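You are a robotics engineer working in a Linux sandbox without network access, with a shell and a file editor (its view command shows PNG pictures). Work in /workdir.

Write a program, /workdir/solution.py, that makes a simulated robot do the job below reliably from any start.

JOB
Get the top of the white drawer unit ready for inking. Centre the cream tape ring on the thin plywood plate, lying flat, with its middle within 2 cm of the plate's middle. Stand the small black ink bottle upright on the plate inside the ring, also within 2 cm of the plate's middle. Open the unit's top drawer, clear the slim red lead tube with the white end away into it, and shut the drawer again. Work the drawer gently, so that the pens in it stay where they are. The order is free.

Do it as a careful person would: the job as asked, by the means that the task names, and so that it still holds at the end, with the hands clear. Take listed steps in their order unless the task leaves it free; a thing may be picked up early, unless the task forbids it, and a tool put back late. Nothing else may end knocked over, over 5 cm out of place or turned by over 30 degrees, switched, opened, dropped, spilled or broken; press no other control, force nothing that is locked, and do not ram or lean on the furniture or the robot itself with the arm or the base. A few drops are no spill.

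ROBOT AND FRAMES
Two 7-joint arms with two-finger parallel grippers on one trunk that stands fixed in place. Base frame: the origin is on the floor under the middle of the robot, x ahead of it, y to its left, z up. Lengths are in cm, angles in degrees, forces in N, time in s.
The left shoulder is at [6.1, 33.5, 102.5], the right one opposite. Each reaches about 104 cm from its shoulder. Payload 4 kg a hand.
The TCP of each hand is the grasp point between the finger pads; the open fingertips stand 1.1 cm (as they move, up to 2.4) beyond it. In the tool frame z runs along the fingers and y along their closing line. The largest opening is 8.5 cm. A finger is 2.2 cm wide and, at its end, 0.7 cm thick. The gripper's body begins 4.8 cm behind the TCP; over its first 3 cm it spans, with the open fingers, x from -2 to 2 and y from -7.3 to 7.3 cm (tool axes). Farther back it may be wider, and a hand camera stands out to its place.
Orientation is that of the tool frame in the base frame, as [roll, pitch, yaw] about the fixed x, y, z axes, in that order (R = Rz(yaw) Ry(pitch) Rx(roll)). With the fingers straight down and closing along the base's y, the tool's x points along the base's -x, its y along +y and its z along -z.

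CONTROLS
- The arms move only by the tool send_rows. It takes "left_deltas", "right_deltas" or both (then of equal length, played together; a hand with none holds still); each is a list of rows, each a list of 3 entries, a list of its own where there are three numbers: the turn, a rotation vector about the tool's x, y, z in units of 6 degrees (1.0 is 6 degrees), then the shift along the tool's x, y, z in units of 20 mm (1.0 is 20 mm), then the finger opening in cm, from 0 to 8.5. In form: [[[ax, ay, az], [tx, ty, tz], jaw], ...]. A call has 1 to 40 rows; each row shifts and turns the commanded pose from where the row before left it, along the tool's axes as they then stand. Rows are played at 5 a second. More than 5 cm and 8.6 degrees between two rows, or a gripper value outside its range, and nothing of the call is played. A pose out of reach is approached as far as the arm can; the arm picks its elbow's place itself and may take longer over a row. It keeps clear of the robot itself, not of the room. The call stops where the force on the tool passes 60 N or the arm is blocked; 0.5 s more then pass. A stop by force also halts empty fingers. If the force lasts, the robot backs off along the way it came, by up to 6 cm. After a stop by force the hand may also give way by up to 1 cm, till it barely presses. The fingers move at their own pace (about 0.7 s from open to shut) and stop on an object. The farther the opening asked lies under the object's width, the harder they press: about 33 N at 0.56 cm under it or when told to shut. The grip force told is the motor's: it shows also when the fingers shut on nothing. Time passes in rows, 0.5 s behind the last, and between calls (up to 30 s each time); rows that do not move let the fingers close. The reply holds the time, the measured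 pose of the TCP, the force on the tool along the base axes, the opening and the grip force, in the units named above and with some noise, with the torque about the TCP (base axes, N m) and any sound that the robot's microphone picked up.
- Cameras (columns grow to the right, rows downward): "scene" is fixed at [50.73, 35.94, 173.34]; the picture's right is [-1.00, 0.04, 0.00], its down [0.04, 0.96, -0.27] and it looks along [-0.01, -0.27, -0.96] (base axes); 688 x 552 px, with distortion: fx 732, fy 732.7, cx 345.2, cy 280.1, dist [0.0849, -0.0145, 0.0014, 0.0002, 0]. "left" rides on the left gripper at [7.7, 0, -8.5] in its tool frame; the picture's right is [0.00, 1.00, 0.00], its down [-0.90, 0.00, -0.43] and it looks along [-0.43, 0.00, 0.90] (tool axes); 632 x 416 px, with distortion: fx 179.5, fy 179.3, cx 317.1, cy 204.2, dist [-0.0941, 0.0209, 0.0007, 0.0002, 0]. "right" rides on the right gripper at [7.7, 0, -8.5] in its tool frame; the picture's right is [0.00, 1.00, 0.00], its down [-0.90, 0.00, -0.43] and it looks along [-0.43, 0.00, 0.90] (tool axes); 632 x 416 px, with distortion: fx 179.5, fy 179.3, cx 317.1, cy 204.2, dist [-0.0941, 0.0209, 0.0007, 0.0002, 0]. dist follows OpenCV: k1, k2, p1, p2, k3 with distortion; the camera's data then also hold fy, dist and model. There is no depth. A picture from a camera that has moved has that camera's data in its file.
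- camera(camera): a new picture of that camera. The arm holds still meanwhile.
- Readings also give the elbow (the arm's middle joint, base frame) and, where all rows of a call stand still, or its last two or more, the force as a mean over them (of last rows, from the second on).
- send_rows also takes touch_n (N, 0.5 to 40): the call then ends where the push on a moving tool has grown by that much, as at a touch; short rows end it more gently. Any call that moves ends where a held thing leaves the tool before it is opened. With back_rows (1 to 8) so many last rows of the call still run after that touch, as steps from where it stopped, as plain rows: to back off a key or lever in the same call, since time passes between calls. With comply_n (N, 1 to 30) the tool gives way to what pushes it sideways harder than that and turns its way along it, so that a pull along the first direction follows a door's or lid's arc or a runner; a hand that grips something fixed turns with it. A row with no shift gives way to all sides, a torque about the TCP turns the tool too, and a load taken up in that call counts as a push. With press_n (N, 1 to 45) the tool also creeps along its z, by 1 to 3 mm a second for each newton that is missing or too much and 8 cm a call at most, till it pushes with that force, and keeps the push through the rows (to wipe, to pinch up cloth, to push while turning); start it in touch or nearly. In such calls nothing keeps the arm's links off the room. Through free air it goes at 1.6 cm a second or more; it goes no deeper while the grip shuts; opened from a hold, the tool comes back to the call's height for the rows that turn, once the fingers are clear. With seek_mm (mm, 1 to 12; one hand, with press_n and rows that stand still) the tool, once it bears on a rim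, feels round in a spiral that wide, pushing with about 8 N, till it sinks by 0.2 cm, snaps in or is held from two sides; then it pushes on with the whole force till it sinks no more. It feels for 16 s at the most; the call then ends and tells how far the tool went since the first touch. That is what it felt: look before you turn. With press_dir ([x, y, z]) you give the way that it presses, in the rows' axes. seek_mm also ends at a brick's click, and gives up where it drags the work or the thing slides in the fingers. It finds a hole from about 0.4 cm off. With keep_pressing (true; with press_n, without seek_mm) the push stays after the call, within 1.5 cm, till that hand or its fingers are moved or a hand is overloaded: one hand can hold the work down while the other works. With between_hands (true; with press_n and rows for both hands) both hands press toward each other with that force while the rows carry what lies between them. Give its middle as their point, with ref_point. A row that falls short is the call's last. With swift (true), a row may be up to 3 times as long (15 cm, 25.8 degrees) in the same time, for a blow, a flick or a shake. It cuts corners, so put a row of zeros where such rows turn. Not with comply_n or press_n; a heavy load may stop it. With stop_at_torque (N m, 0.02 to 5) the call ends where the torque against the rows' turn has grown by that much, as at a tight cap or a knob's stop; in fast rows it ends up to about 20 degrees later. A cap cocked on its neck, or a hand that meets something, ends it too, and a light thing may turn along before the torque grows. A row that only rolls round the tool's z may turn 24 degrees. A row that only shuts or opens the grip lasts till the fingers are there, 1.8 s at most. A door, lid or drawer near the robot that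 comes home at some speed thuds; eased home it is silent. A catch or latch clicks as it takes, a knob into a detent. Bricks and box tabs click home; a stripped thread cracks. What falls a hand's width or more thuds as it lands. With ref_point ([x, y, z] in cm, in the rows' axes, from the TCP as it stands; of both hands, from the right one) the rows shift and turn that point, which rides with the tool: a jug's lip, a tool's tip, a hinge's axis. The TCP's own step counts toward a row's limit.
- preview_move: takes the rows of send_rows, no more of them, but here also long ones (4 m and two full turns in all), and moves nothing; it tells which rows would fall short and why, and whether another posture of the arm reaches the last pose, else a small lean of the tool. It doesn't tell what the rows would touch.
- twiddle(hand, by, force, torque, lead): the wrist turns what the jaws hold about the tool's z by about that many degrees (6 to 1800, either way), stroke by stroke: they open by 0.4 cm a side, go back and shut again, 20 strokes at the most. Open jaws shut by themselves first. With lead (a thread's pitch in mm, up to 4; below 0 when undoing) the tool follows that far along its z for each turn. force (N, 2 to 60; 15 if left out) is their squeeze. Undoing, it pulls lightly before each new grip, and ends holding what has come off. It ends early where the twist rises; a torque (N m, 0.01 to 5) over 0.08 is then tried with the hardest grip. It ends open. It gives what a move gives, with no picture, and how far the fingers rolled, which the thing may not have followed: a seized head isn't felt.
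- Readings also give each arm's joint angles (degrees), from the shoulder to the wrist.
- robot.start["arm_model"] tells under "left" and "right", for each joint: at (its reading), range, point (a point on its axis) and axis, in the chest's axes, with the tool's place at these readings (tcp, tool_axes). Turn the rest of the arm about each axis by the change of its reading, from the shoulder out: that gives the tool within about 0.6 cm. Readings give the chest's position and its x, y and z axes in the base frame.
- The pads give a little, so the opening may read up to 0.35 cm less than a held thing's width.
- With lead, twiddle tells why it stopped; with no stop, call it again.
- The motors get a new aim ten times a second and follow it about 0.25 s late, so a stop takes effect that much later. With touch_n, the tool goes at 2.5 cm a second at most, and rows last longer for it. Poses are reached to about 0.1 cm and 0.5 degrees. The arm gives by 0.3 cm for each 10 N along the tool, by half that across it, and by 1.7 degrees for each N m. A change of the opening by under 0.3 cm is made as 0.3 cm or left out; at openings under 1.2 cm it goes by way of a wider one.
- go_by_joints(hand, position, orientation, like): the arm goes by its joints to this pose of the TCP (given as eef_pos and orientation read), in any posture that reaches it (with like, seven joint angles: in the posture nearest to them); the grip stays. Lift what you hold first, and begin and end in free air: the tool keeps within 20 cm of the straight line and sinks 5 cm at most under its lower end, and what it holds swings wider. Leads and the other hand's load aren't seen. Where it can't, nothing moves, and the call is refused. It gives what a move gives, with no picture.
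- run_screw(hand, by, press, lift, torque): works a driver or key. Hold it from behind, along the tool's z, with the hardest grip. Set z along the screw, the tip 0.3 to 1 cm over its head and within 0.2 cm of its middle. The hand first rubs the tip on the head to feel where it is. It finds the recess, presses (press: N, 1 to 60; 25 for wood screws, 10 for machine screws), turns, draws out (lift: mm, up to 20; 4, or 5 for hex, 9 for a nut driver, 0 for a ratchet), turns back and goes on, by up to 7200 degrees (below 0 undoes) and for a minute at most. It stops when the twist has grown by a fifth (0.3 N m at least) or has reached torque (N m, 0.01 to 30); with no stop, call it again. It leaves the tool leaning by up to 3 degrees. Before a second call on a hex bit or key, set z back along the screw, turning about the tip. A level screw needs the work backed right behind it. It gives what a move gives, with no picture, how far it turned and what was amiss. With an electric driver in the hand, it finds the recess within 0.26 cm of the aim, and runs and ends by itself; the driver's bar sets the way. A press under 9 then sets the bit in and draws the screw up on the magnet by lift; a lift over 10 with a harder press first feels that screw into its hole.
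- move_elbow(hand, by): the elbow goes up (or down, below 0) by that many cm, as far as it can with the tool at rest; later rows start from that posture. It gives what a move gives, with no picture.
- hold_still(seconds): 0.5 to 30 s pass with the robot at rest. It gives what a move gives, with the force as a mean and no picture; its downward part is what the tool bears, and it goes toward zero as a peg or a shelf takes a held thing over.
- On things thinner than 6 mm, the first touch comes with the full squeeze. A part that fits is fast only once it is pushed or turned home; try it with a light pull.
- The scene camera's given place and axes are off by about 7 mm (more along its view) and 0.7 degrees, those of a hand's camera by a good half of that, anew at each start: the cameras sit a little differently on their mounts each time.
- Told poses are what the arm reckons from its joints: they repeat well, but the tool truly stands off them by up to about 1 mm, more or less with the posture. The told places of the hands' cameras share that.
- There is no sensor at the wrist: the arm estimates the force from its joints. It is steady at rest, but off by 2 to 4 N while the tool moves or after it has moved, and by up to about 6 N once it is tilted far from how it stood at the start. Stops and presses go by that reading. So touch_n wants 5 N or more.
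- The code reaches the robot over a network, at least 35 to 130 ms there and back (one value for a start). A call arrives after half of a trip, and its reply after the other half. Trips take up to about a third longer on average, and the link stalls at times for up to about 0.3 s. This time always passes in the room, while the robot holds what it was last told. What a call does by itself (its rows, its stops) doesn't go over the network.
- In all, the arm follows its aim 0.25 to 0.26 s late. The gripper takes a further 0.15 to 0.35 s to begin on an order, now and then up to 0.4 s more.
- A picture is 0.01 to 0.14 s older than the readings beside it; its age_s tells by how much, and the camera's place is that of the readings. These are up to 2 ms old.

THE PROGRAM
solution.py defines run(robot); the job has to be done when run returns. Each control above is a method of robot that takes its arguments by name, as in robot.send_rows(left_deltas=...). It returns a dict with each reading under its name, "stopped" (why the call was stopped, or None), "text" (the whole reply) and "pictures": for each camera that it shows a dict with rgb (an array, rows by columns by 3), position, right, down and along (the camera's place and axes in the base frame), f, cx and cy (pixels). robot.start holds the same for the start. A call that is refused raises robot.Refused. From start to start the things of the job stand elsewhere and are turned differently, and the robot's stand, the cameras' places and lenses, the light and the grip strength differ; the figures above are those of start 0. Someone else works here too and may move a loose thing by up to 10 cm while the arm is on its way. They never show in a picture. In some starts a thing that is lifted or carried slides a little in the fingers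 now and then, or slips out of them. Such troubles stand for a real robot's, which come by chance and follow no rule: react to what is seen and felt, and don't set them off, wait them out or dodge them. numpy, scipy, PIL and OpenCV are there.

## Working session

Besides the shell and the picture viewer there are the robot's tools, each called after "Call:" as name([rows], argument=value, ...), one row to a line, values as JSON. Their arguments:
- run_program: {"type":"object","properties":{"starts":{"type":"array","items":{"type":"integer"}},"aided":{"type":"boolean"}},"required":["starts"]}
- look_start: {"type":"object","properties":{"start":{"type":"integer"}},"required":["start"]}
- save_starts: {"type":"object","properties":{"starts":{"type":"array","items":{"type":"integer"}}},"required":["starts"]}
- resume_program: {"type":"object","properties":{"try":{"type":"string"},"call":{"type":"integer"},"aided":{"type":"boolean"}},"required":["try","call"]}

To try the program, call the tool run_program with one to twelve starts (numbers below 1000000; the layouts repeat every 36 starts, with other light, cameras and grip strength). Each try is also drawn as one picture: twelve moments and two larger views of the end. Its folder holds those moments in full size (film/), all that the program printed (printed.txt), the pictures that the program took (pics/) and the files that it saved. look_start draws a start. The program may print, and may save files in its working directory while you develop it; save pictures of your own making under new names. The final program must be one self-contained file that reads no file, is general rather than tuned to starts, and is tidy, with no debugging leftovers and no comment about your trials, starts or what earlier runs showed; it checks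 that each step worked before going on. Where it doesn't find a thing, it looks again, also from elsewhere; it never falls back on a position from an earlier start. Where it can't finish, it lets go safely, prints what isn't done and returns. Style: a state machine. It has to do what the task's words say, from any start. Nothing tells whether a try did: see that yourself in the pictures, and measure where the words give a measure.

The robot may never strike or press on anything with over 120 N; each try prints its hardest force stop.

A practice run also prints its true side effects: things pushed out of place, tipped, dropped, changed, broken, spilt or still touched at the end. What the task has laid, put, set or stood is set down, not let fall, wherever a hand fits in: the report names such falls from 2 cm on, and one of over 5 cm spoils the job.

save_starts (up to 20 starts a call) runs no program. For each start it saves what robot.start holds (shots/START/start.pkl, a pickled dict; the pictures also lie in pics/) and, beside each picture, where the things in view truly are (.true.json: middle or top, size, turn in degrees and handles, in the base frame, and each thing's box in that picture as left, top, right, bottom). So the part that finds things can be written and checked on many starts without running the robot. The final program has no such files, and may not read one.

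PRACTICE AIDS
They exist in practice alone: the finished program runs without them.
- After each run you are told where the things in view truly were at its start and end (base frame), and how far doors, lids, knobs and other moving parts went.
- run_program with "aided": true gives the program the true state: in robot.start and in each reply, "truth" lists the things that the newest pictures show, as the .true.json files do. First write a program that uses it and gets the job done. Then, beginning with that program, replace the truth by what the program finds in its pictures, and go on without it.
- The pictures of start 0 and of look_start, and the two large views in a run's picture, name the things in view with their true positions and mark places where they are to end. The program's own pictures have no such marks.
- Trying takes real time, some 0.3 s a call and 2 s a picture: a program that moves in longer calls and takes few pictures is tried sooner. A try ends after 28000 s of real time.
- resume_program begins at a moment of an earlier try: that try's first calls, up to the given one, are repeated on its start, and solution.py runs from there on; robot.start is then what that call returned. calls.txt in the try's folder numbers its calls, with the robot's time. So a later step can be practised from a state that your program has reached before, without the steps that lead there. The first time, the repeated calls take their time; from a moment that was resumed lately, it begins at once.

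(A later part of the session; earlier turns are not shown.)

```bash
cd /workdir/dev; cat src/d_job.py
```

```text
# ------------------------------------------------------------------------------- strokes

def pinch(xy, lowest, heading, tilt, width):
    """The pose that has the upright line through xy well within the pads' faces.

    The fingertips, shut to the width, reach down to the lowest height.
    """
    sin, cos, tip = np.sin(np.radians(tilt)), np.cos(np.radians(tilt)), fingertip(width)
    ahead = tip * sin + np.sign(tilt) * (PAD_HALF_WIDTH * (cos - 1) - 0.4 * abs(sin))
    height = lowest + tip * cos + PAD_HALF_WIDTH * abs(sin)
    return tool_pose([*(xy - ahead * direction(heading)), height], heading, tilt)


def load_spheres(grip, centres, radius):
    """Spheres of a held thing in the tool's frame."""
    return np.c_[apply(np.linalg.inv(grip), centres), np.full(len(centres), radius)]


def round_choices():
    """Ways to grip a round thing: swing from the line to the shoulder, tilt, lift."""
    return [(0.03 * tilt + abs(swing) / 90 + 1.5 * high, (swing, tilt, high))
            for tilt in (0, 12, 24, 34, 42, 48, 53, 57, 61) for high in (False, True)
            for swing in (0, 15, -15, 30, -30, 50, -50, 75, -75, 105, -105, 140, -140, 180)]


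def thing_solid(name, thing):
    """What the hand has to keep clear of."""
    half_sizes, rounding, height = {
        "plate": ((PLATE_LENGTH / 2, PLATE_WIDTH / 2), 0.2, PLATE_HEIGHT),
        "ring": ((0, 0), RING_RADIUS + 0.3, RING_HEIGHT),
        "bottle": ((0, 0), BOTTLE_RADIUS + 0.6, BOTTLE_HEIGHT + 0.4),
        "tube": ((TUBE_LENGTH / 2, TUBE_WIDTH / 2), 0.3, TUBE_HEIGHT),
    }[name]
    if thing.lying:
        half_sizes, height = (BOTTLE_HEIGHT / 2 - BOTTLE_RADIUS, 0), 2 * BOTTLE_RADIUS + 0.2
    return solid(thing.xy, thing.yaw, half_sizes, (thing.base, thing.base + height), rounding)


# --------------------------------------------------------------------------- state machine

class State(Enum):
    FIND_UNIT = auto()
    SURVEY = auto()
    CHOOSE = auto()
    OPEN_DRAWER = auto()
    STOW_TUBE = auto()
    SHUT_DRAWER = auto()
    CENTRE_RING = auto()
    STAND_BOTTLE = auto()
    RECOVER = auto()
    FINISH = auto()
    END = auto()


class Job:
    TRIES = 5

    def __init__(self, robot):
        self.robot = robot
        self.body = Body(robot)
        self.side = "right"         # the arm that worked last
        self.things = {}
        self.travel = 0.0           # how far the drawer stands out
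        self.tries = Counter()
        self.checked = False        # nothing was touched since the last survey

    def run(self):
        state = State.FIND_UNIT
        while state is not State.END:
            try:
                state = getattr(self, state.name.lower())()
            except Setback as setback:
                print(f"{state.name}: {setback}")
                self.tries[State.RECOVER] += 1
                state = State.RECOVER if self.tries[State.RECOVER] < 15 else State.FINISH

    # ---- knowledge of the scene

    def solids(self, without=None, travel=None):
        travel = self.travel if travel is None else travel
        return (furniture(self.body.base) + drawer_solids(travel)
                + [thing_solid(name, thing) for name, thing in self.things.items() if name != without])

    def free_solids(self):
        """All that a hand on its way has to pass, the handle included."""
        bar = BAR_X - self.travel
        return self.solids() + [box((bar, -self.travel), (-BAR_HALF_LENGTH, BAR_HALF_LENGTH),
                                    (BAR_Z - 0.5, BAR_Z + 0.5), rounding=0.5)]

    def off_centre(self, name):
        if name not in self.things or "plate" not in self.things:
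            return np.inf
        return norm(self.things[name].xy - self.things["plate"].xy)

    def tube_stowed(self):
        return "tube" in self.things and self.things["tube"].base < WALL_TOP_Z

    def ring_done(self):
        return self.off_centre("ring") < 1.2

    def bottle_done(self):
        return (self.off_centre("bottle") < 1.7 and self.ring_done() and not self.things["bottle"].lying
                and norm(self.things["bottle"].xy - self.things["ring"].xy) < RING_BORE - BOTTLE_RADIUS + 0.3)

    # ---- motions shared by the states

    def plan(self, choices, make_legs):
        body = self.body
        penalties = {side: 0.0 if side == self.side else 1.0 for side in SIDES}
        plan = best_plan(body.arms, {side: body.joints(side) for side in SIDES}, penalties, choices, make_legs)
        if plan is None:
            raise Setback("no arm has a clear way to do it")
        return plan

    def go_to_start(self, plan):
        self.body.travel(plan.arm.side, plan.postures, self.free_solids())
        self.side = plan.arm.side
        if self.body.asked[self.side] < FULL_GAP:
            self.body.grip(self.side, FULL_GAP)

    def view_from(self, aim, roll=0, distance=28):
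        """Aim a hand's camera at the point and look."""
        solids = self.free_solids()

        def make_legs(arm, heading, tilt, turn):
            T = tool_pose((0, 0, 0), heading, tilt) @ pose(z=turn)
            T[:3, 3] = aim - apply(T @ self.eyes.mounts[arm.side], [[0, 0, distance]])[0]
            return [Leg(T, FULL_GAP, solids)]

        choices = [(abs(heading) / 25 + abs(tilt - 45) / 15, (heading, tilt, turn))
                   for heading in range(-80, 81, 20) for tilt in (15, 30, 45, 55) for turn in {roll, -roll}]
        self.go_to_start(self.plan(choices, make_legs))
        return self.look()

    def approach(self, name, choices, make_legs):
        """Hover behind the grip and look, till the legs suit what is seen there."""
        for _ in range(4):
            plan = self.plan(choices, make_legs)
            self.go_to_start(plan)
            if name not in self.look():
                raise Setback(f"the {name} is not seen where it was")
            legs = make_legs(plan.arm, *plan.choice)
            here = [legs[0]._replace(pose=self.body.tcp(self.side))] + legs
            shift, turn = offset(here[0].pose, legs[0].pose)
            if (norm(shift) < 2 and norm(turn) < 10 and hand_fits(here, give=0.05)
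                    and follow(plan.arm, (self.body.joints(self.side)[None], np.zeros(1)), here, give=0.8)):
                return legs
        raise Setback(f"the hand does not get in place over the {name}")

    def move(self, target, **options):
        stopped = self.body.move(self.side, target, **options)
        if stopped:
            raise Setback(f"the {self.side} hand was stopped: {stopped}")

    def feel(self, target, pace, force):
        """Go toward the pose till something bears; gives the distance that is left."""
        left = norm(target[:3, 3] - self.body.tcp(self.side)[:3, 3])
        for _ in range(4):
            stopped = self.body.move(self.side, target, pace=pace, ease=False, touch_n=force)
            before, left = left, norm(target[:3, 3] - self.body.tcp(self.side)[:3, 3])
            if not stopped or "left the tool" in stopped or left < 0.45 or before - left < 0.25:
                break
        return left

    def holds(self, width):
        return (width - 0.6 < self.body.gap(self.side) < width + 0.5
                and self.body.reading[self.side + "_finger_force"] > 5)

    def take(self, name, hover, grip, width):
        """From the hover, bring the open fingers round the thing and shut them on it."""
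        self.checked = False
        if abs(self.body.asked[self.side] - grip.gap) > 0.1:
            self.body.grip(self.side, grip.gap)
        self.move(between(grip.pose, hover.pose, [0.6])[0])
        if self.feel(grip.pose, pace=0.5, force=9) > 0.5:
            raise Setback(f"the fingers met something on the way to the {name}")
        self.body.grip(self.side, width - 1.0)
        if not self.holds(width):
            raise Setback(f"the fingers missed the {name}")

    def transfer(self, name, legs, width):
        """Take the thing, carry it, set it down and draw back."""
        hover, grip, *carry, drop, away = legs
        self.take(name, hover, grip, width)
        del self.things[name]
        for leg in carry:
            self.move(leg.pose, pace=1.5)
            if not self.holds(width):
                raise Setback(f"the {name} slipped out")
        self.look()
        self.things.pop(name, None)
        if carry[-1].pose[2, 3] > drop.pose[2, 3] + 4:
            self.move(raised(drop.pose, 3))
        if self.feel(raised(drop.pose, -0.2), pace=0.25, force=6) > 1.3:
            raise Setback(f"the {name} does not come down")
        self.body.grip(self.side, away.gap)
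        self.move(away.pose, pace=1.5)
        self.look()

    def round_legs(self, name, goal, width, gap, lowest, lift):
        """Makes the legs that take the ring or the bottle to the goal."""
        def make_legs(arm, swing, tilt, high):
            thing, solids = self.things[name], self.solids(without=name)
            grip, drop = (pinch(xy, base + lowest, bearing(xy - arm.shoulder[:2]) + swing, tilt, width)
                          for xy, base in ((thing.xy, thing.base), goal()))
            rim = thing.xy + (width / 2 - 0.3) * direction(np.arange(0, 360, 30))
            load = load_spheres(grip, np.c_[rim, np.full(len(rim), thing.base)], 0.6)
            level = TOP_Z + (BOTTLE_HEIGHT + 1.5 if high else lift)
            return [Leg(backed(grip, HOVER), FULL_GAP, solids), Leg(grip, gap, solids),
                    Leg(raised(grip, level - thing.base), width, solids),
                    Leg(raised(drop, level - goal()[1]), width, solids, load),
                    Leg(drop, width, solids), Leg(backed(drop, HOVER), gap, solids)]
        return make_legs

    def slide_drawer(self, goal):
        """Grip the handle and bring the hand to the goal; gives the legs for what follows."""
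        def make_legs(arm, tilt, roll, swing):
            start, end = (tool_pose((BAR_X - travel, 0, BAR_Z), 0, tilt) @ pose(z=roll, y=swing)
                          @ pose((0, 0, 1.2 - fingertip(BAR_WIDTH))) for travel in (self.travel, goal))
            before, after = self.solids(), self.solids(travel=goal)
            return [Leg(backed(start, 6), FULL_GAP, before), Leg(start, 2.8, before),
                    Leg(end, BAR_WIDTH, self.solids(travel=0)), Leg(backed(end, 5), 2.8, after)]

        choices = [(abs(tilt - 62) / 20 + abs(swing) / 30, (tilt, roll, swing))
                   for tilt in (36, 46, 54, 62, 72) for roll in (90, -90) for swing in (0, 15, -15, 30, -30, 42, -42)]
        hover, grip, end, away = self.approach("handle", choices, make_legs)
        self.take("handle", hover, grip, BAR_WIDTH)
        return end, away

    def glide(self, travel):
        """Slide the gripped drawer smoothly, so that nothing in it shifts."""
        here = self.body.tcp(self.side)
        self.move(pose((self.travel - travel, 0, 0)) @ here, pace=0.82)
        if not self.holds(BAR_WIDTH):
            raise Setback("the handle slipped out")
        self.travel += here[0, 3] - self.body.tcp(self.side)[0, 3]

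    def release_handle(self, away):
        self.body.grip(self.side, away.gap)
        self.move(away.pose, pace=1.5)
        self.look()

    # ---- states

    def survey(self):
        self.view_from((7, 0, TOP_Z))
        if not self.tries[State.SURVEY]:
            self.view_from((12, 0, TOP_Z), roll=70)
        self.tries[State.SURVEY] += 1
        self.checked = True
        return State.CHOOSE

    def choose(self):
        steps = []
        if not self.tube_stowed() and "tube" in self.things:
            steps.append(State.STOW_TUBE if self.travel > DRAWER_TRAVEL - 1.5 else State.OPEN_DRAWER)
        elif self.travel > 0.35:
            steps.append(State.SHUT_DRAWER)
        if not self.ring_done():
            steps.append(State.CENTRE_RING)
        elif not self.bottle_done():
            steps.append(State.STAND_BOTTLE)
        steps = [step for step in steps if self.tries[step] < self.TRIES]
        if not steps:
            return State.FINISH if self.checked else State.SURVEY
        step = min(steps, key=lambda step: self.tries[step])
        self.tries[step] += 1
        return step

    def open_drawer(self):
        _, away = self.slide_drawer(DRAWER_TRAVEL)
        self.glide(DRAWER_TRAVEL)
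        self.release_handle(away)
        return State.CHOOSE

    def shut_drawer(self):
        end, away = self.slide_drawer(0.0)
        self.glide(1.2)
        self.feel(pose((0.4, 0, 0)) @ end.pose, pace=0.15, force=8)
        self.release_handle(away)
        return State.CHOOSE

    def stow_tube(self):
        self.view_from((-self.travel / 2 - 3, 0, FLOOR_Z), distance=33)
        spots = self.free_spots()

        def make_legs(arm, flip, tilt, shift, skew, spot, turned, high):
            tube, solids = self.things["tube"], self.solids(without="tube")
            along = tube.yaw + flip
            grip = pinch(tube.xy + shift * direction(along), tube.base + 0.15, along + skew, tilt, TUBE_WIDTH)
            drop = pinch(spot + shift * direction(turned), FLOOR_Z + 0.15, turned, tilt, TUBE_WIDTH)
            line = tube.xy + np.outer(np.linspace(-6, 6, 7), direction(along + skew))
            load = load_spheres(grip, np.c_[line, np.full(len(line), tube.base + 0.7)], 1.3)
            level = TOP_Z + (BOTTLE_HEIGHT + 1.5 if high else 1.8)
            over = raised(drop, level - FLOOR_Z)
            edge = pose((min(grip[0, 3], 7) - over[0, 3], 0, 0)) @ over
            gap = 4.5 + abs(skew) / 15
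            return [Leg(backed(grip, HOVER), FULL_GAP, solids), Leg(grip, gap, solids),
                    Leg(raised(grip, level - tube.base), TUBE_WIDTH, solids),
                    Leg(edge, TUBE_WIDTH, solids, load), Leg(over, TUBE_WIDTH, solids, load),
                    Leg(drop, TUBE_WIDTH, solids), Leg(raised(drop, 14), 3.2, solids)]

        choices = [(abs(tilt) / 25 + abs(shift) / 2 + abs(skew) / 8 + cost + 1.5 * high,
                    (flip, tilt, shift, skew, spot, turned, high))
                   for flip, tilt, shift, skew, (cost, spot), turned, high in itertools.product(
                       (0, 180), (0, 12, 22, 32, 42, -12, -22), (0, -2, 2), (0, 20, -20, 38, -38),
                       spots, (0, 180), (False, True))]
        self.transfer("tube", self.approach("tube", choices, make_legs), TUBE_WIDTH)
        return State.CHOOSE

    def centre_ring(self):
        width = 2 * RING_RADIUS
        make_legs = self.round_legs("ring", lambda: (self.things["plate"].xy, TOP_Z + PLATE_HEIGHT),
                                    width, FULL_GAP, lowest=0.45, lift=1.7)
        self.transfer("ring", self.approach("ring", round_choices(), make_legs), width)
        return State.CHOOSE

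    def stand_bottle(self):
        width = 2 * BOTTLE_RADIUS
        make_legs = self.round_legs("bottle", lambda: (self.things["ring"].xy, TOP_Z + PLATE_HEIGHT),
                                    width, 7.0, lowest=RING_HEIGHT + 0.45, lift=3.3)
        self.transfer("bottle", self.approach("bottle", round_choices(), make_legs), width)
        return State.CHOOSE

    def recover(self):
        body = self.body
        body.grip(self.side, min(FULL_GAP, body.gap(self.side) + 2.5))
        if body.tcp(self.side)[2, 3] < TOP_Z + 9:
            body.move(self.side, backed(body.tcp(self.side), 6), pace=1.0)
        self.look()
        return State.SURVEY

    def finish(self):
        done = {"the tape ring is not centred on the plate": self.ring_done(),
                "the ink bottle does not stand in the ring": self.bottle_done(),
                "the lead tube is not in the drawer": self.tube_stowed(),
                "the drawer is not shut": self.travel <= 0.35}
        missing = [words for words, ok in done.items() if not ok]
        print("Not done: " + "; ".join(missing) + "." if missing else "The job is done.")
        return State.END


def run(robot):
    Job(robot).run()
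```

```bash
cd /workdir/dev; for f in src/z_aided.py src/z_trace.py mock.py mkviews.py td.py vt.py common.py; do echo "#### $f"; cat $f; done; ls ../runs
```

```text
#### src/z_aided.py


# ---- development stand-in for the eyes (uses the practice aid) ----
import pickle, types, time
class Aided(Job):
    now=''
    def find_unit(self):
        t=[t for t in self.robot.start['truth'] if t['name']=='white unit top drawer'][0]
        a=-np.array(t['axis']); a/=norm(a)
        o=np.array(t['handles'][0])+a*(t['now']-BAR_X); o[2]=0
        self.body.set_base(np.linalg.inv(pose(o,z=bearing(a))))
        self.eyes=types.SimpleNamespace(mounts={})
        for s in SIDES:
            p=self.robot.start['pictures'][s]; C=pose(p['position']); C[:3,:3]=np.array([p['right'],p['down'],p['along']]).T
            self.eyes.mounts[s]=np.linalg.inv(self.body.tcp(s))@self.body.base@C
        self.n=0; self.read(self.robot.start['truth'])
        return State.SURVEY
    def read(self,truth):
        B=self.body.base; seen=set()
        for t in truth:
            if 'centre' not in t: continue
            p=apply(B,[t['centre']])[0]
            if t['name']=='white unit top drawer': self.travel=t['now']; seen.add('handle')
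            n={'drafting tape':'ring','plywood blank':'plate','ink bottle':'bottle','lead tube':'tube'}.get(t['name'])
            if not n or abs(p[1])>19 or p[2]>85: continue
            if n=='tube' and p[2]<68 and p[1]>4: continue
            self.things[n]=Thing(p[:2],t['yaw']+bearing(B[:,0]),t['foot_top_z'][0],20,n=='bottle' and t['tilt']>45); seen.add(n)
        return seen
    def look(self):
        r=self.robot.camera(camera=self.side); self.n+=1
        seen=self.read(r['truth'])
        pic=dict(r['pictures'][self.side])
        pickle.dump(dict(pic=pic,truth=r['truth'],side=self.side,reading={k:v for k,v in self.body.reading.items() if k not in('pictures','truth','text')},base=self.body.base,things={k:tuple(v) for k,v in self.things.items()},travel=self.travel,seen=seen,state=self.now),open(f'look_{self.n:02d}.pkl','wb'))
        self.log=getattr(self,'log',{})
        print('  look',self.n,self.side,round(self.travel,2),{k:(v.xy.round(1).tolist(),round(v.yaw),v.base) for k,v in self.things.items() if k in seen})
        return seen
    def free_spots(self):
        return [(abs(x-10)/4,np.array([FRONT_THICKNESS-self.travel+x,-6.5])) for x in (8.5,10,11.5)]
#### src/z_trace.py


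# ---- development trace ----
import time as _time
def _trace():
    op=Job.plan
    def plan(self,*a):
        t=_time.process_time(); p=op(self,*a)
        print('  plan',p.arm.side,[np.round(c,1).tolist() if not isinstance(c,bool) else c for c in p.choice],'cost %.1f'%p.cost,'q',np.degrees(p.postures[0]).round().astype(int).tolist(),'cpu %.1f'%(_time.process_time()-t)); return p
    Job.plan=plan
    osend=Body.send
    def send(self,side,rows,**k):
        s=osend(self,side,rows,**k); r=self.reading
        print('    t%.0f'%r['clock'],side[0],len(rows),k or '',self.tcp(side)[:3,3].round(2).tolist(),'F',r[side+'_force'],'gap',r[side+'_finger_gap'],r[side+'_finger_force'],(s or '')[:75],[l for l in r['text'].split('\n') if 'sound' in l or 'heard' in l] or ''); return s
    Body.send=send
    oh=Body.hop
    def hop(self,side,goal):
        q=self.joints(side); oh(self,side,goal)
        print('    t%.0f hop'%self.reading['clock'],side,np.degrees(goal-q).round().astype(int).tolist(),'err %.1f'%np.degrees(np.abs(goal-self.joints(side)).max()))
    Body.hop=hop
    for s in State:
        f=getattr(Job,s.name.lower(),None)
        if f and s is not State.CHOOSE:
            def g(self,f=f,s=s):
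                print('==',s.name); self.now=s.name; return f(self)
            setattr(Job,s.name.lower(),g)
_trace()

import builtins as _b
_log=open('log.txt','w')
def print(*a):
    _b.print(*a,file=_log,flush=True)
    if not str(a[0]).startswith((' ','==')): _b.print(*a)
#### mock.py
"""Kinematic mock of the robot with perfect perception: checks planning on all layouts."""
import sys,io,contextlib,time,os
os.environ['OPENBLAS_NUM_THREADS']='1'
import numpy as np
import common
src=''.join(open('/workdir/dev/src/'+f).read() for f in('a_head.py','b_arm.py','c_vision.py','d_job.py','z_trace.py','z_aided.py'))
src=src[:src.index('import builtins as _b')]+src[src.index('# ---- development stand-in'):]
exec(compile(src,'sol','exec'))
class Mock:
    class Refused(Exception): pass
    def __init__(m,s,shake=0,seed=0):
        m.start=dict(common.start(s)); m.th=common.truth(s); m.start['truth']=list(m.th.values())
        m.arms={h:Arm(h,m.start) for h in SIDES}; m.q={h:np.radians(m.start[h+'_joint angles']) for h in SIDES}
        m.gap={h:8.5 for h in SIDES}; m.held=None; m.t=0; m.worst=99; m.job=None
        if shake:
            rng=np.random.default_rng(seed); R,o=common.hframe(s)
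            n=rng.choice(['lead tube','ink bottle','drafting tape']); t=m.th[n]
            for _ in range(200):
                p=np.array(t['centre'])+np.r_[direction(rng.uniform(0,360))*rng.uniform(4,10),0]; u=R.T@(p-o); yaw=t['yaw']+(rng.uniform(-30,30) if n=='lead tube' else 0)
                pts=p[:2]+(np.outer(np.linspace(-6,6,7),direction(yaw)) if n=='lead tube' else np.zeros((1,2))); r={'lead tube':1,'ink bottle':1.8,'drafting tape':4}[n]
                U=(np.c_[pts,pts[:,0]*0]-o)@R
                if U[:,0].min()<3.4+r or abs(U[:,1]).max()>18-r: continue
                sol=[solid(v['centre'],v['yaw'],np.array(v['size'][:2])/2,(0,100)) for k,v in m.th.items() if k!=n and k in('lead tube','ink bottle','drafting tape','plywood blank') and not(n=='drafting tape' and k=='plywood blank')]
                if clearance(np.c_[pts,pts[:,0]*0+70],r,sol)>0.5: t['centre']=p.tolist(); t['yaw']=yaw; print('moved',n,u.round(1),round(yaw)); break
    def reply(m,stopped=None):
        r=dict(stopped=stopped,text='',clock=m.t)
        for h in SIDES:
            T=m.arms[h].forward(m.q[h])[0][0]
            r[h+'_eef_pos']=T[:3,3].tolist(); r[h+'_orientation']=Rotation.from_matrix(T[:3,:3]).as_euler('xyz',degrees=True).tolist()
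            r[h+'_joint angles']=np.degrees(m.q[h]).tolist(); r[h+'_finger_gap']=m.gap[h]; r[h+'_finger_force']=30 if m.held else 0; r[h+'_force']=[]
        return r
    def send_rows(m,left_deltas=None,right_deltas=None,**k):
        h='left' if left_deltas else 'right'; a=m.arms[h]; T=a.forward(m.q[h])[0][0]; m.t+=0.6
        for r,t,j in left_deltas or right_deltas:
            assert norm(np.array(r))*6<=8.6 and norm(np.array(t))*2<=5
            D=pose(np.array(t)*2); D[:3,:3]=Rotation.from_rotvec(np.array(r)*6,degrees=True).as_matrix(); T0=T; T=T@D; m.t+=0.2
            m.q[h]=a.step(m.q[h][None],T,3)[0]
            if a.joint_room(m.q[h])<0: print('LIMIT!',np.degrees(m.q[h]).round())
            if m.held and j>m.gap[h]: m.held=None
            if not m.held:
                if j<m.gap[h]-0.1:
                    for n,w in(('lead tube',1.6),('ink bottle',3.2),('drafting tape',7.6),('white unit top drawer',.9)):
                        t_=m.th[n]; c=np.array(t_['handles'][0] if 'handles' in t_ else t_['centre'])
                        if norm(c-apply(T,[[0,0,1.2]])[0])<3.5 and j<w: m.held=n; j=w; t_['yaw']=bearing(T[:,1])+90
                m.gap[h]=j
            elif m.held=='white unit top drawer':
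                t_=m.th[m.held]; ax=np.array(t_['axis']); ax=ax/norm(ax); d=max((T-T0)[:3,3]@ax,-t_['now']); t_['now']+=d; t_['handles']=[(t_['handles'][0]+d*ax).tolist()]
            else:
                t_=m.th[m.held]; M=T@np.linalg.inv(T0); c=apply(M,[t_['centre']])[0]; dz=c[2]-t_['centre'][2]
                t_['centre']=c.tolist(); t_['yaw']+=bearing(M[:,0]); t_['foot_top_z']=[z+dz for z in t_['foot_top_z']]
        if not m.held or m.held!='white unit top drawer':
            for n in('lead tube','ink bottle','drafting tape'):
                if n!=m.held:
                    f=m.th[n]['foot_top_z']; z=min((58.8,70.0,70.4),key=lambda z:abs(z-f[0]-0.15)); m.th[n]['foot_top_z']=[z,z+f[1]-f[0]]
        return m.reply()
    def go_by_joints(m,hand,position,orientation,like):
        q=np.radians(like); m.t+=0.8+np.degrees(np.abs(q-m.q[hand]).max())/20; m.q[hand]=q; return m.reply()
    def camera(m,camera): return dict(truth=list(m.th.values()),pictures={camera:{}})
pickle=types.SimpleNamespace(dump=lambda *a:None); open_=open; open=lambda *a:None
def one(a):
    s,shake=a; buf=io.StringIO(); t=time.process_time()
    with contextlib.redirect_stdout(buf):
        m=Mock(s,shake,s+100*shake)
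        try: Aided(m).run()
        except Exception as e:
            import traceback; print('CRASH',traceback.format_exc())
    o=buf.getvalue(); open_(f'/tmp/mock_{s}_{shake}.txt','w').write(o)
    L=o.split('\n'); out=[]; st=''
    for l in L:
        if l.startswith('=='): st=l[3:7]; last=None
        elif l.startswith('  plan'): last=l; out.append(st+':'+l.split()[1][0]+l[l.index('['):l.index('] cost')+1].replace(' ','').replace('False','F')) if st not in('SURV',) else out.append(l.split()[1][0])
        elif l and not l.startswith(' '): out.append('<'+l[:70]+'>')
    return f'{s} t{m.t:.0f} cpu{time.process_time()-t:.0f} hops{o.count(" hop ")} '+' '.join(out)
if __name__=='__main__':
    from multiprocessing import Pool
    shake=int(sys.argv[1]); S=[int(x) for x in sys.argv[2:]] or range(36)
    with Pool(2) as p:
        for r in p.imap(one,[(s,shake) for s in S]): print(r[:420],flush=True)
#### mkviews.py
"""calibrate every run once and cache the views with the truth in the fitted frame"""
from vt import *
NM={'drafting tape':'ring','plywood blank':'plate','ink bottle':'bottle','lead tube':'tube'}
def one(d):
    s=sno(d); out=[]
    st=pickle.load(open(d+'/start.pkl','rb')) if os.path.exists(d+'/start.pkl') else common.start(s)
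    b=Body(types.SimpleNamespace(start=st))
    views=[View(c,p,b) for c,p in b.reading['pictures'].items()]
    sc,U=search_top(views); cal=Calibration(U); cal.learn(views)
    for k,L in enumerate(looks(d)):
        b.reading=L['reading']; b.set_base(cal.base(cal.values)); v=View(L['side'],L['pic'],b); cal.place(v)
        if v.eye[2]>78: cal.learn([v])
        B=cal.base(cal.values); T={}
        for t in L['truth']:
            if t['name']=='white unit top drawer': T['travel']=t['now']
            if t['name'] in NM and 'centre' in t:
                p=apply(B,[t['centre']])[0]
                if abs(p[1])>19 or p[2]>85 or (t['name']=='lead tube' and p[2]<68 and p[1]>4): continue
                T[NM[t['name']]]=np.r_[p[:2],t['yaw']+bearing(B[:,0]),t['foot_top_z'][0],t['tilt']]
        T.setdefault('travel',L['travel'])
        out.append(dict(id=f'{s}/{k+1}',told=v.told,pose=v.pose,T=T,L=L,base=B,start={k:x for k,x in st.items() if k!='pictures'},held=L['reading'][L['side']+'_finger_force']>2))
    pickle.dump(out,open(f'/tmp/views_{os.path.basename(d)}.pkl','wb'))
if __name__=='__main__':
    from multiprocessing import Pool
    Pool(2).map(one,runs(*sys.argv[1:]))
#### td.py
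from vt import *
RR=cached()
def one(i):
    r=RR[i]; v=view_of(r); out=[]
    if not v.balance(): return out
    T=r['T']; P=T.get('plate',np.array([27.2,5,0]))
    ground=lambda xy: TOP_Z+0.4*((abs(xy-P[:2])<[8,5.5]).all(axis=1))
    for n,m in MODELS.items():
        if len(sys.argv)>1 and n not in sys.argv[1:]: continue
        t0=time.process_time()
        p,sc=locate(v,m,((0,58),(-18,18)),ground if n!='plate' else lambda xy:0*xy[:,0]+TOP_Z)
        t=T.get(n.split()[-1]); on=t is not None and 69.9<t[3]<70.5
        share=match(v,m,t[None,:4],0.3)[1][0] if on else 0
        e=None if p is None or not on else p[:3]-t[:3]
        if e is not None and n=='tube':
            u=direction(t[2]); e[:2]=abs(e[:2]@u)-0.65,np.cross(np.r_[u,0],np.r_[e[:2],0])[2]
        if e is not None: e[2]=(e[2]+90)%180-90 if n in('tube','plate') else 0
        out.append(dict(i=i,id=r['id'],n=n,p=p,sc=sc,e=e,share=share,held=r['held'],dist=norm(np.r_[t[:2],70]-v.eye) if on else 0,cpu=time.process_time()-t0,eye=v.eye))
    return out
if __name__=='__main__':
    from multiprocessing import Pool
    R=sum(Pool(2).map(one,range(len(RR))),[]); pickle.dump(R,open('/tmp/det.pkl','wb'))
    for n in MODELS:
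        A=[r for r in R if r['n']==n and not r['held']]
        if not A: continue
        good=[r for r in A if r['e'] is not None and norm(r['e'][:2])<1.0 and n!='lying bottle']; bad=[r for r in A if r['p'] is not None and not any(r is g for g in good)]
        print('==',n,len(A),'good',len(good),'cpu %.2f max %.2f'%(np.mean([r['cpu'] for r in A]),max(r['cpu'] for r in A)))
        for lo,hi in((0,27),(27,38),(38,99)):
            G=[r for r in good if lo<r['dist']<hi and r['share']>0.7]
            if G: E=np.array([r['e'] for r in G]); print('  dist',lo,hi,len(G),'mean',E.mean(0).round(2),'sd',E.std(0).round(2),'max',abs(E).max(0).round(2),'score',np.percentile([r['sc'] for r in G],(0,10,50)).round(2))
        print('  lowest good',[(r['id'],round(float(r['sc']),2),round(float(r['share']),1)) for r in sorted([g for g in good if g['share']>.7],key=lambda r:r['sc'])[:6]])
        print('  top bad',[(r['id'],round(float(r['sc']),2),round(float(r['share']),1),r['p'][:2].round().tolist()) for r in sorted(bad,key=lambda r:-r['sc'])[:6]])
        print('  missed',[(r['id'],round(float(r['sc']),2)) for r in A if r['share']>.7 and not any(r is g for g in good) and n!='lying bottle'][:14])
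#### vt.py
"""vision test helpers"""
import os; os.environ['OPENBLAS_NUM_THREADS']='1'
import pickle,glob,types,time,sys,json
import common
from mont import mont
exec(compile(''.join(open('/workdir/dev/src/'+f).read() for f in('a_head.py','b_arm.py','c_vision.py')),'sol','exec'))
cv2.setNumThreads(1)
def truebase(s):
    t=common.truth(s%36)['white unit top drawer']; a=-np.array(t['axis']); a/=norm(a)
    o=np.array(t['handles'][0])+a*(t['now']-BAR_X); o[2]=0
    return np.linalg.inv(pose(o,z=bearing(a)))
def body_of(s):
    return Body(types.SimpleNamespace(start=common.start(s)))
def runs(pat='00[78]'): return sorted(glob.glob(f'/workdir/runs/{pat}_start*'))
def sno(d): return int(d.split('start')[-1])
def looks(d): return [pickle.load(open(f,'rb')) for f in sorted(glob.glob(d+'/look*.pkl'))]
def ortho(v,layer,z=70,xs=(-8,63),ys=(-22,22),step=0.2):
    X,Y=np.arange(xs[1],xs[0],-step),np.arange(ys[1],ys[0],-step)
    return sample(layer,v.pixels(grid(X,Y,[z]))).reshape(len(X),len(Y),-1)
def u8(a): return np.nan_to_num(a,nan=128).clip(0,255).astype(np.uint8)
def cached(pat='*'):
    return [r for f in sorted(glob.glob(f'/tmp/views_{pat}.pkl')) for r in pickle.load(open(f,'rb'))]
def view_of(r):
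    b=Body(types.SimpleNamespace(start=r['start'])); b.reading=r['L']['reading']; b.set_base(r['base'])
    v=View(r['L']['side'],r['L']['pic'],b); v.pose=r['pose']; return v
np.set_printoptions(suppress=True,linewidth=200)
def overlay(v,model,p,half=45,k=5,label=''):
    pts,nn=model.outline(v.eye,np.array(p,float)[None,:4]); px=v.pixels(pts)[0]; c=px.mean(0).round().astype(int)
    im=cv2.copyMakeBorder(u8(v.rgb)[...,::-1],200,200,200,200,0)[c[1]-half+200:c[1]+half+200,c[0]-half+200:c[0]+half+200]
    im=cv2.resize((255*(im/255.)**0.75).astype(np.uint8),None,fx=k,fy=k,interpolation=cv2.INTER_CUBIC)
    for q in px: cv2.circle(im,tuple((((q-c+half)+.5)*k-.5).round().astype(int).tolist()),1,(0,255,0),-1)
    cv2.putText(im,label,(3,14),0,.5,(0,0,255),1); return im
#### common.py
import json,pickle,numpy as np,cv2
def start(s): return pickle.load(open(f'/workdir/shots/{s}/start.pkl','rb'))
def truth(s):
    th={}
    for c in ['left','right','scene']:
        for t in json.load(open(f'/workdir/shots/{s}/pics/000_{c}.true.json'))['things']:
            if t['name']=='drafting tape' and t['centre'][2]>80: continue
            th[t['name']]=t
    return th
def hframe(s):
    t=truth(s)['white unit top drawer']; a=-np.array(t['axis']); a/=np.linalg.norm(a)
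    R=np.array([a,[-a[1],a[0],0],[0,0,1]]).T
    o=np.array(t['handles'][0]); o[2]=0
    return R,o
def proj(c,P):
    P=np.asarray(P,float); d=P-np.array(c['position'])
    z=d@np.array(c['along']); x=d@np.array(c['right'])/z; y=d@np.array(c['down'])/z
    k1,k2,p1,p2,k3=c['dist']; r2=x*x+y*y; g=1+k1*r2+k2*r2*r2+k3*r2**3
    return np.stack([c['f']*(x*g+2*p1*x*y+p2*(r2+2*x*x))+c['cx'],c['fy']*(y*g+p1*(r2+2*y*y)+2*p2*x*y)+c['cy']],-1)
def ray(c,uv):
    K=np.array([[c['f'],0,c['cx']],[0,c['fy'],c['cy']],[0,0,1]])
    p=cv2.undistortPointsIter(np.array(uv,float).reshape(-1,1,2),K,np.array(c['dist'],float),None,None,(3,50,1e-9)).reshape(-1,2)
    d=p[:,:1]*np.array(c['right'])+p[:,1:]*np.array(c['down'])+np.array(c['along'])
    return d/np.linalg.norm(d,axis=1,keepdims=True)
def tri(rays):
    A=np.zeros((3,3));b=np.zeros(3)
    for o,d in rays:
        M=np.eye(3)-np.outer(d,d);A+=M;b+=M@o
    p=np.linalg.solve(A,b)
    return p,[round(float(np.linalg.norm(np.cross(p-o,d))),2) for o,d in rays]
def loadpic(path):
    c=json.load(open(path+'.json')); c['rgb']=cv2.imread(path+'.png')[...,::-1].copy(); return c
003_start3
004_start3
005_start3
006_start0
006_start3
007_start0
007_start3
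008_start1
008_start10
008_start13
008_start14
008_start16
008_start17
008_start2
008_start22
008_start27
008_start29
008_start31
008_start4
```

```bash
cd /workdir/dev; cat mont.py; ls /tmp/views_* | head -20; ls ../runs/008_start4 ../runs/008_start4/pics; cat ../runs/008_start4/log.txt | cut -c1-200
```

```text
import sys,cv2,numpy as np,os
def mont(files,out,cols=2,scale=1.0):
    ims=[]
    for f in files:
        im=cv2.imread(f) if isinstance(f,str) else f
        im=cv2.resize(im,None,fx=scale,fy=scale,interpolation=cv2.INTER_CUBIC if scale>1 else cv2.INTER_AREA)
        if isinstance(f,str): cv2.putText(im,f[-28:],(4,14),0,0.45,(0,255,0),1)
        ims.append(im)
    H=max(i.shape[0] for i in ims);W=max(i.shape[1] for i in ims)
    M=np.zeros((H*((len(ims)+cols-1)//cols),W*cols,3),np.uint8)
    for k,i in enumerate(ims): M[k//cols*H:k//cols*H+i.shape[0],k%cols*W:k%cols*W+i.shape[1]]=i
    cv2.imwrite(out,M)
if __name__=='__main__': mont(sys.argv[3:],'/workdir/dev/m.png',int(sys.argv[1]),float(sys.argv[2]))
/tmp/views_007_start0.pkl
/tmp/views_007_start3.pkl
/tmp/views_008_start1.pkl
/tmp/views_008_start10.pkl
/tmp/views_008_start13.pkl
/tmp/views_008_start14.pkl
/tmp/views_008_start16.pkl
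/tmp/views_008_start17.pkl
/tmp/views_008_start2.pkl
/tmp/views_008_start22.pkl
/tmp/views_008_start27.pkl
/tmp/views_008_start29.pkl
/tmp/views_008_start31.pkl
/tmp/views_008_start4.pkl
../runs/008_start4:
calls.txt
film
film.png
log.txt
look_01.pkl
look_02.pkl
look_03.pkl
look_04.pkl
look_05.pkl
look_06.pkl
look_07.pkl
look_08.pkl
look_09.pkl
look_10.pkl
look_11.pkl
look_12.pkl
look_13.pkl
look_14.pkl
look_15.pkl
look_16.pkl
look_17.pkl
pics
printed.txt
solution.py

../runs/008_start4/pics:
000_left.json
000_left.png
000_right.json
000_right.png
000_scene.json
000_scene.png
003_right.json
003_right.png
005_right.json
005_right.png
012_right.json
012_right.png
022_right.json
022_right.png
029_left.json
029_left.png
032_left.json
032_left.png
042_left.json
042_left.png
049_left.json
049_left.png
056_left.json
056_left.png
068_left.json
068_left.png
075_left.json
075_left.png
082_left.json
082_left.png
087_left.json
087_left.png
089_left.json
089_left.png
097_left.json
097_left.png
103_left.json
103_left.png
107_left.json
107_left.png
== SURVEY
  plan right [0, 45, 0] cost 1.5 q [24, 42, -19, 114, -13, -19, 26] cpu 0.0
    t7 hop right [26, 6, 20, 31, -36, -89, -114] err 0.7
  look 1 right 0.6 {'ring': ([27.1, 2.3], -90, 70.4), 'plate': ([27.1, 5.0], 0, 70.0), 'bottle': ([12.1, -12.0], -90, 70.0), 'tube': ([10.0, 11.3], -35, 70.0)}
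  plan right [0, 45, -70] cost 0.4 q [43, 44, 0, 109, 4, -18, 68] cpu 0.0
    t10 hop right [18, 2, 18, -4, 16, 1, 43] err 1.2
  look 2 right 0.6 {'ring': ([27.1, 2.3], -90, 70.4), 'plate': ([27.1, 5.0], 0, 70.0), 'bottle': ([12.1, -12.0], -90, 70.0), 'tube': ([10.0, 11.3], -35, 70.0)}
== OPEN_DRAWER
  plan right [62, -90, 30] cost 2.3 q [15, 82, 11, 102, 65, -77, 74] cpu 0.3
    t13 hop right [-15, 19, 8, 2, 17, -17, 0] err 0.2
    t15 hop right [-4, 6, 2, -3, 11, -10, 3] err 0.8
    t16 hop right [-3, 4, 0, -2, 7, -7, 2] err 0.5
    t18 hop right [-7, 9, 1, -5, 25, -25, 2] err 1.1
  look 3 right 0.6 {'ring': ([27.1, 2.3], -90, 70.4), 'plate': ([27.1, 5.0], 0, 70.0), 'bottle': ([12.1, -12.0], -90, 70.0), 'tube': ([10.0, 11.3], -35, 70.0)}
    t20 r 2  [-8.95, -3.63, 64.65] F [2.2, -0.4, 1.4] gap 2.75 0.0  
    t21 r 2  [-6.97, -2.4, 63.65] F [0.8, -0.3, 1.8] gap 2.75 0.1  
    t23 r 8 {'touch_n': 9} [-4.39, -0.54, 62.16] F [1.3, -0.6, 2.3] gap 2.75 0.1  
    t24 r 2  [-4.38, -0.52, 62.23] F [1.9, 0.9, 4.5] gap 0.87 21.1  
    t33 r 40  [-25.67, -0.52, 62.21] F [3.0, 5.1, 5.7] gap 0.87 20.4  
    t35 r 2  [-25.68, -0.52, 62.21] F [3.3, 1.0, 3.3] gap 2.83 0.0  
    t36 r 6  [-29.61, -3.3, 64.2] F [0.7, -1.0, 0.9] gap 2.83 0.1  
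  look 4 right 21.92 {'ring': ([27.1, 2.3], -90, 70.4), 'plate': ([27.1, 5.0], 0, 70.0), 'bottle': ([12.1, -12.0], -90, 70.0), 'tube': ([10.0, 11.3], -35, 70.0)}
== STOW_TUBE
  plan left [0, 45, 0] cost 2.3 q [81, 62, 14, 73, 29, 71, -133] cpu 0.0
    t39 hop right [-3, -3, 0, 0, -4, 8, 0] err 0.8
    t43 hop right [-22, -45, -12, 2, -37, 72, 0] err 2.9
    t47 hop right [-24, -45, -13, 2, -40, 73, 3] err 3.8
    t47 hop right [-45, -89, -23, 3, -74, 144, 1] err 3.8
    t52 hop left [41, 17, -52, -19, 71, -1, 14] err 1.3
  look 5 left 21.92 {'ring': ([27.1, 2.3], -90, 70.4), 'plate': ([27.1, 5.0], 0, 70.0), 'bottle': ([12.1, -12.0], -90, 70.0), 'tube': ([10.0, 11.3], -35, 70.0)}
  plan left [0, 0, 0, 0, [-10.1, -6.5], 180, False] cost 2.1 q [46, 54, 63, 97, -53, 64, 23] cpu 0.6
    t61 hop left [-35, -8, 48, 24, -81, -6, 155] err 3.5
  look 6 left 21.92 {'ring': ([27.1, 2.3], -90, 70.4), 'plate': ([27.1, 5.0], 0, 70.0), 'bottle': ([12.1, -12.0], -90, 70.0), 'tube': ([10.0, 11.3], -35, 70.0)}
    t62 l 2  [10.03, 11.35, 81.59] F [-0.7, 0.7, -0.6] gap 4.52 0.0  
    t64 l 3  [10.02, 11.27, 77.91] F [0.2, 1.1, -0.2] gap 4.52 0.0  
    t66 l 11 {'touch_n': 9} [10.05, 11.3, 72.56] F [-1.1, 0.6, 0.1] gap 4.52 0.1  
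    t68 l 2  [10.05, 11.3, 72.57] F [-1.2, 0.6, 0.3] gap 1.6 17.6  
    t69 l 2  [10.05, 11.36, 74.36] F [-1.3, 1.0, -0.8] gap 1.6 17.4  
    t76 l 30  [6.99, -6.54, 74.38] F [-0.4, 1.0, -0.8] gap 1.6 17.3  
    t80 l 18  [-10.17, -6.54, 74.33] F [0.6, 0.6, -0.7] gap 1.6 18.1  
  look 7 left 21.92 {'ring': ([27.1, 2.3], -90, 70.4), 'plate': ([27.1, 5.0], 0, 70.0), 'bottle': ([12.1, -12.0], -90, 70.0), 'tube': ([-10.2, -6.5], -180, 71.7)}
    t81 l 6  [-10.1, -6.43, 64.31] F [-1.3, 0.7, -0.3] gap 1.6 17.3  
    t85 l 13 {'touch_n': 6} [-10.1, -6.54, 61.37] F [-1.4, 0.9, 0.3] gap 1.6 17.4 stopped in row 13 (left hand): the force on the tool changed by as much as  
    t86 l 2  [-10.09, -6.53, 61.36] F [-1.3, 1.1, -0.4] gap 3.25 0.0  
    t90 l 14  [-10.13, -6.43, 75.43] F [-0.3, 1.9, -0.7] gap 3.19 0.0  
  look 8 left 21.92 {'ring': ([27.1, 2.3], -90, 70.4), 'plate': ([27.1, 5.0], 0, 70.0), 'bottle': ([12.1, -12.0], -90, 70.0), 'tube': ([-10.0, -6.5], -180, 58.8)}
== SHUT_DRAWER
  plan left [36, -90, 0] cost 2.2 q [81, 71, 13, 69, 22, 61, 136] cpu 0.1
    t91 hop left [18, 6, 6, -5, 7, 3, 1] err 0.9
    t93 hop left [6, 3, -3, -1, 10, 1, 3] err 0.3
    t94 hop left [3, 1, -2, 0, 7, 1, 3] err 2.0
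    t96 hop left [4, 4, -13, 1, 24, 2, 15] err 2.3
    t98 l 2  [-28.93, 0.01, 67.54] F [-1.6, -0.2, 1.3] gap 8.47 0.0  
  look 9 left 21.92 {'ring': ([27.1, 2.3], -90, 70.4), 'plate': ([27.1, 5.0], 0, 70.0), 'bottle': ([12.1, -12.0], -90, 70.0), 'tube': ([-10.0, -6.5], -180, 58.8)}
    t99 l 2  [-28.93, 0.01, 67.54] F [-1.5, 0.0, 1.3] gap 2.75 0.1  
    t100 l 2  [-27.55, -0.05, 65.53] F [-1.8, 0.4, 1.1] gap 2.75 0.0  
    t102 l 8 {'touch_n': 9} [-25.43, 0.09, 62.63] F [-0.6, -1.7, 0.8] gap 2.75 0.1  
    t104 l 2  [-25.4, 0.06, 62.7] F [-0.7, -0.4, 1.2] gap 0.87 20.9  
    t112 l 38  [-4.89, 0.09, 62.7] F [-4.0, -2.9, 2.0] gap 0.87 20.4  
    t115 l 12 {'touch_n': 8} [-3.46, 0.06, 62.7] F [-3.7, -0.3, 1.6] gap 0.87 20.7 stopped in row 12 (left hand): the force on the tool changed by as much as  
    t117 l 2  [-3.46, -0.04, 62.56] F [-2.0, 1.0, -0.8] gap 2.83 0.1  
    t118 l 6  [-6.48, 0.02, 66.77] F [-1.4, 0.1, -1.5] gap 2.83 0.0  
  look 10 left 0.0 {'ring': ([27.1, 2.3], -90, 70.4), 'plate': ([27.1, 5.0], 0, 70.0), 'bottle': ([12.1, -12.0], -90, 70.0), 'tube': ([11.9, -6.5], -180, 58.8)}
== CENTRE_RING
  plan left [0, 12, False] cost 2.1 q [33, 66, 69, 76, -69, 68, 41] cpu 0.3
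    t120 hop left [2, -2, 5, -1, 1, 0, -8] err 0.7
    t121 hop left [1, -1, 2, -1, 0, 0, -5] err 0.3
    t122 hop left [-1, 0, 2, -1, -2, 1, -4] err 1.3
    t128 hop left [-32, 3, 43, -9, -101, 28, -85] err 4.1
    t130 l 2  [25.78, 3.8, 81.3] F [0.3, 0.5, 0.2] gap 8.51 0.0  
  look 11 left 0.0 {'ring': ([27.1, 2.3], -90, 70.4), 'plate': ([27.1, 5.0], 0, 70.0), 'bottle': ([12.1, -12.0], -90, 70.0), 'tube': ([11.9, -6.5], -180, 58.8)}
    t131 l 3  [26.29, 3.3, 77.75] F [-1.0, 0.8, -1.7] gap 8.51 0.1  
    t134 l 11 {'touch_n': 9} [27.03, 2.44, 72.49] F [0.1, 0.7, 0.8] gap 8.51 0.1  
    t136 l 2  [27.01, 2.43, 72.58] F [0.0, 1.0, 3.5] gap 7.2 15.0  
    t137 l 2  [27.01, 2.43, 73.77] F [-0.2, 0.8, -2.7] gap 7.2 12.7  
    t138 l 3  [26.93, 5.17, 73.8] F [-0.5, 0.5, -1.6] gap 7.2 12.4  
  look 12 left 0.0 {'plate': ([27.1, 5.0], 0, 70.0), 'bottle': ([12.1, -12.0], -90, 70.0), 'tube': ([11.9, -6.5], -180, 58.8), 'ring': ([27.1, 5.0], -88, 71.6)}
    t140 l 7 {'touch_n': 6} [26.96, 5.11, 72.62] F [-0.8, 1.9, 1.0] gap 7.2 12.4 stopped in row 7 (left hand): the force on the tool changed by as much as w 
    t141 l 2  [26.96, 5.11, 72.61] F [-0.5, 2.0, 0.7] gap 8.51 0.1  
    t144 l 9  [25.64, 6.61, 81.31] F [-0.2, 0.8, -2.7] gap 8.51 0.1  
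  look 13 left 0.0 {'plate': ([27.1, 5.0], 0, 70.0), 'bottle': ([12.1, -12.0], -90, 70.0), 'tube': ([11.9, -6.5], -180, 58.8), 'ring': ([27.0, 4.9], -88, 70.4)}
== STAND_BOTTLE
  plan left [0, 12, False] cost 0.9 q [46, 66, 68, 65, -65, 72, 34] cpu 0.2
    t145 hop left [14, 4, 3, -16, 0, 8, -9] err 4.1
  look 14 left 0.0 {'plate': ([27.1, 5.0], 0, 70.0), 'bottle': ([12.1, -12.0], -90, 70.0), 'tube': ([11.9, -6.5], -180, 58.8), 'ring': ([27.0, 4.9], -88, 70.4)}
    t147 l 2  [11.12, -9.89, 83.74] F [-0.2, 1.1, -1.4] gap 7.05 0.1  
    t148 l 3  [11.51, -10.56, 80.13] F [-0.9, 0.1, 0.3] gap 7.05 0.2  
    t151 l 11 {'touch_n': 9} [11.98, -11.6, 74.88] F [0.7, 0.7, -0.3] gap 7.05 0.2  
    t152 l 2  [11.97, -11.61, 74.9] F [0.6, 0.7, -0.2] gap 3.12 20.4  
    t154 l 4  [11.87, -11.6, 78.21] F [-1.0, 1.8, -1.9] gap 3.12 20.7  
    t159 l 23  [26.81, 5.24, 78.14] F [-0.6, -0.4, -0.2] gap 3.12 20.4  
  look 15 left 0.0 {'plate': ([27.1, 5.0], 0, 70.0), 'tube': ([11.9, -6.5], -180, 58.8), 'ring': ([27.0, 4.9], -88, 70.4), 'bottle': ([27.0, 4.9], -73, 72.9)}
    t162 l 13 {'touch_n': 6} [26.88, 5.22, 75.59] F [0.0, 0.0, 1.7] gap 3.12 20.5 stopped in row 13 (left hand): the force on the tool changed by as much as  
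    t164 l 3 {'touch_n': 6} [26.79, 5.26, 75.59] F [-0.2, 0.2, 1.1] gap 3.12 20.1 stopped in row 3 (left hand): the force on the tool changed by as much as w 
    t165 l 2  [26.8, 5.25, 75.59] F [-0.4, 0.9, 0.2] gap 7.05 0.0  
    t168 l 9  [25.46, 6.51, 84.1] F [-1.0, 1.8, -1.9] gap 7.05 0.1  
  look 16 left 0.0 {'plate': ([27.1, 5.0], 0, 70.0), 'tube': ([11.9, -6.5], -180, 58.8), 'ring': ([27.0, 4.9], -88, 70.4), 'bottle': ([27.0, 4.9], -73, 70.4)}
== SURVEY
  plan left [0, 45, 0] cost 1.3 q [77, 55, 45, 91, 13, 46, -102] cpu 0.0
    t176 hop left [45, -4, -20, 11, 75, -19, -142] err 0.5
    t177 l 2  [-1.8, 0.14, 85.07] F [-1.3, -0.2, -0.3] gap 8.51 0.0  
  look 17 left 0.0 {'plate': ([27.1, 5.0], 0, 70.0), 'tube': ([11.9, -6.5], -180, 58.8), 'ring': ([27.0, 4.9], -88, 70.4), 'bottle': ([27.0, 4.9], -73, 70.4)}
== FINISH
The job is done.
```

```bash
cd /workdir/dev; P=../runs/008_start4/pics; python mont.py 3 1.0 $P/003_right.png $P/012_right.png $P/022_right.png $P/029_left.png $P/032_left.png $P/049_left.png $P/056_left.png $P/068_left.png $P/089_left.png $P/097_left.png $P/103_left.png $P/107_left.png
```

```text
(no output)
```

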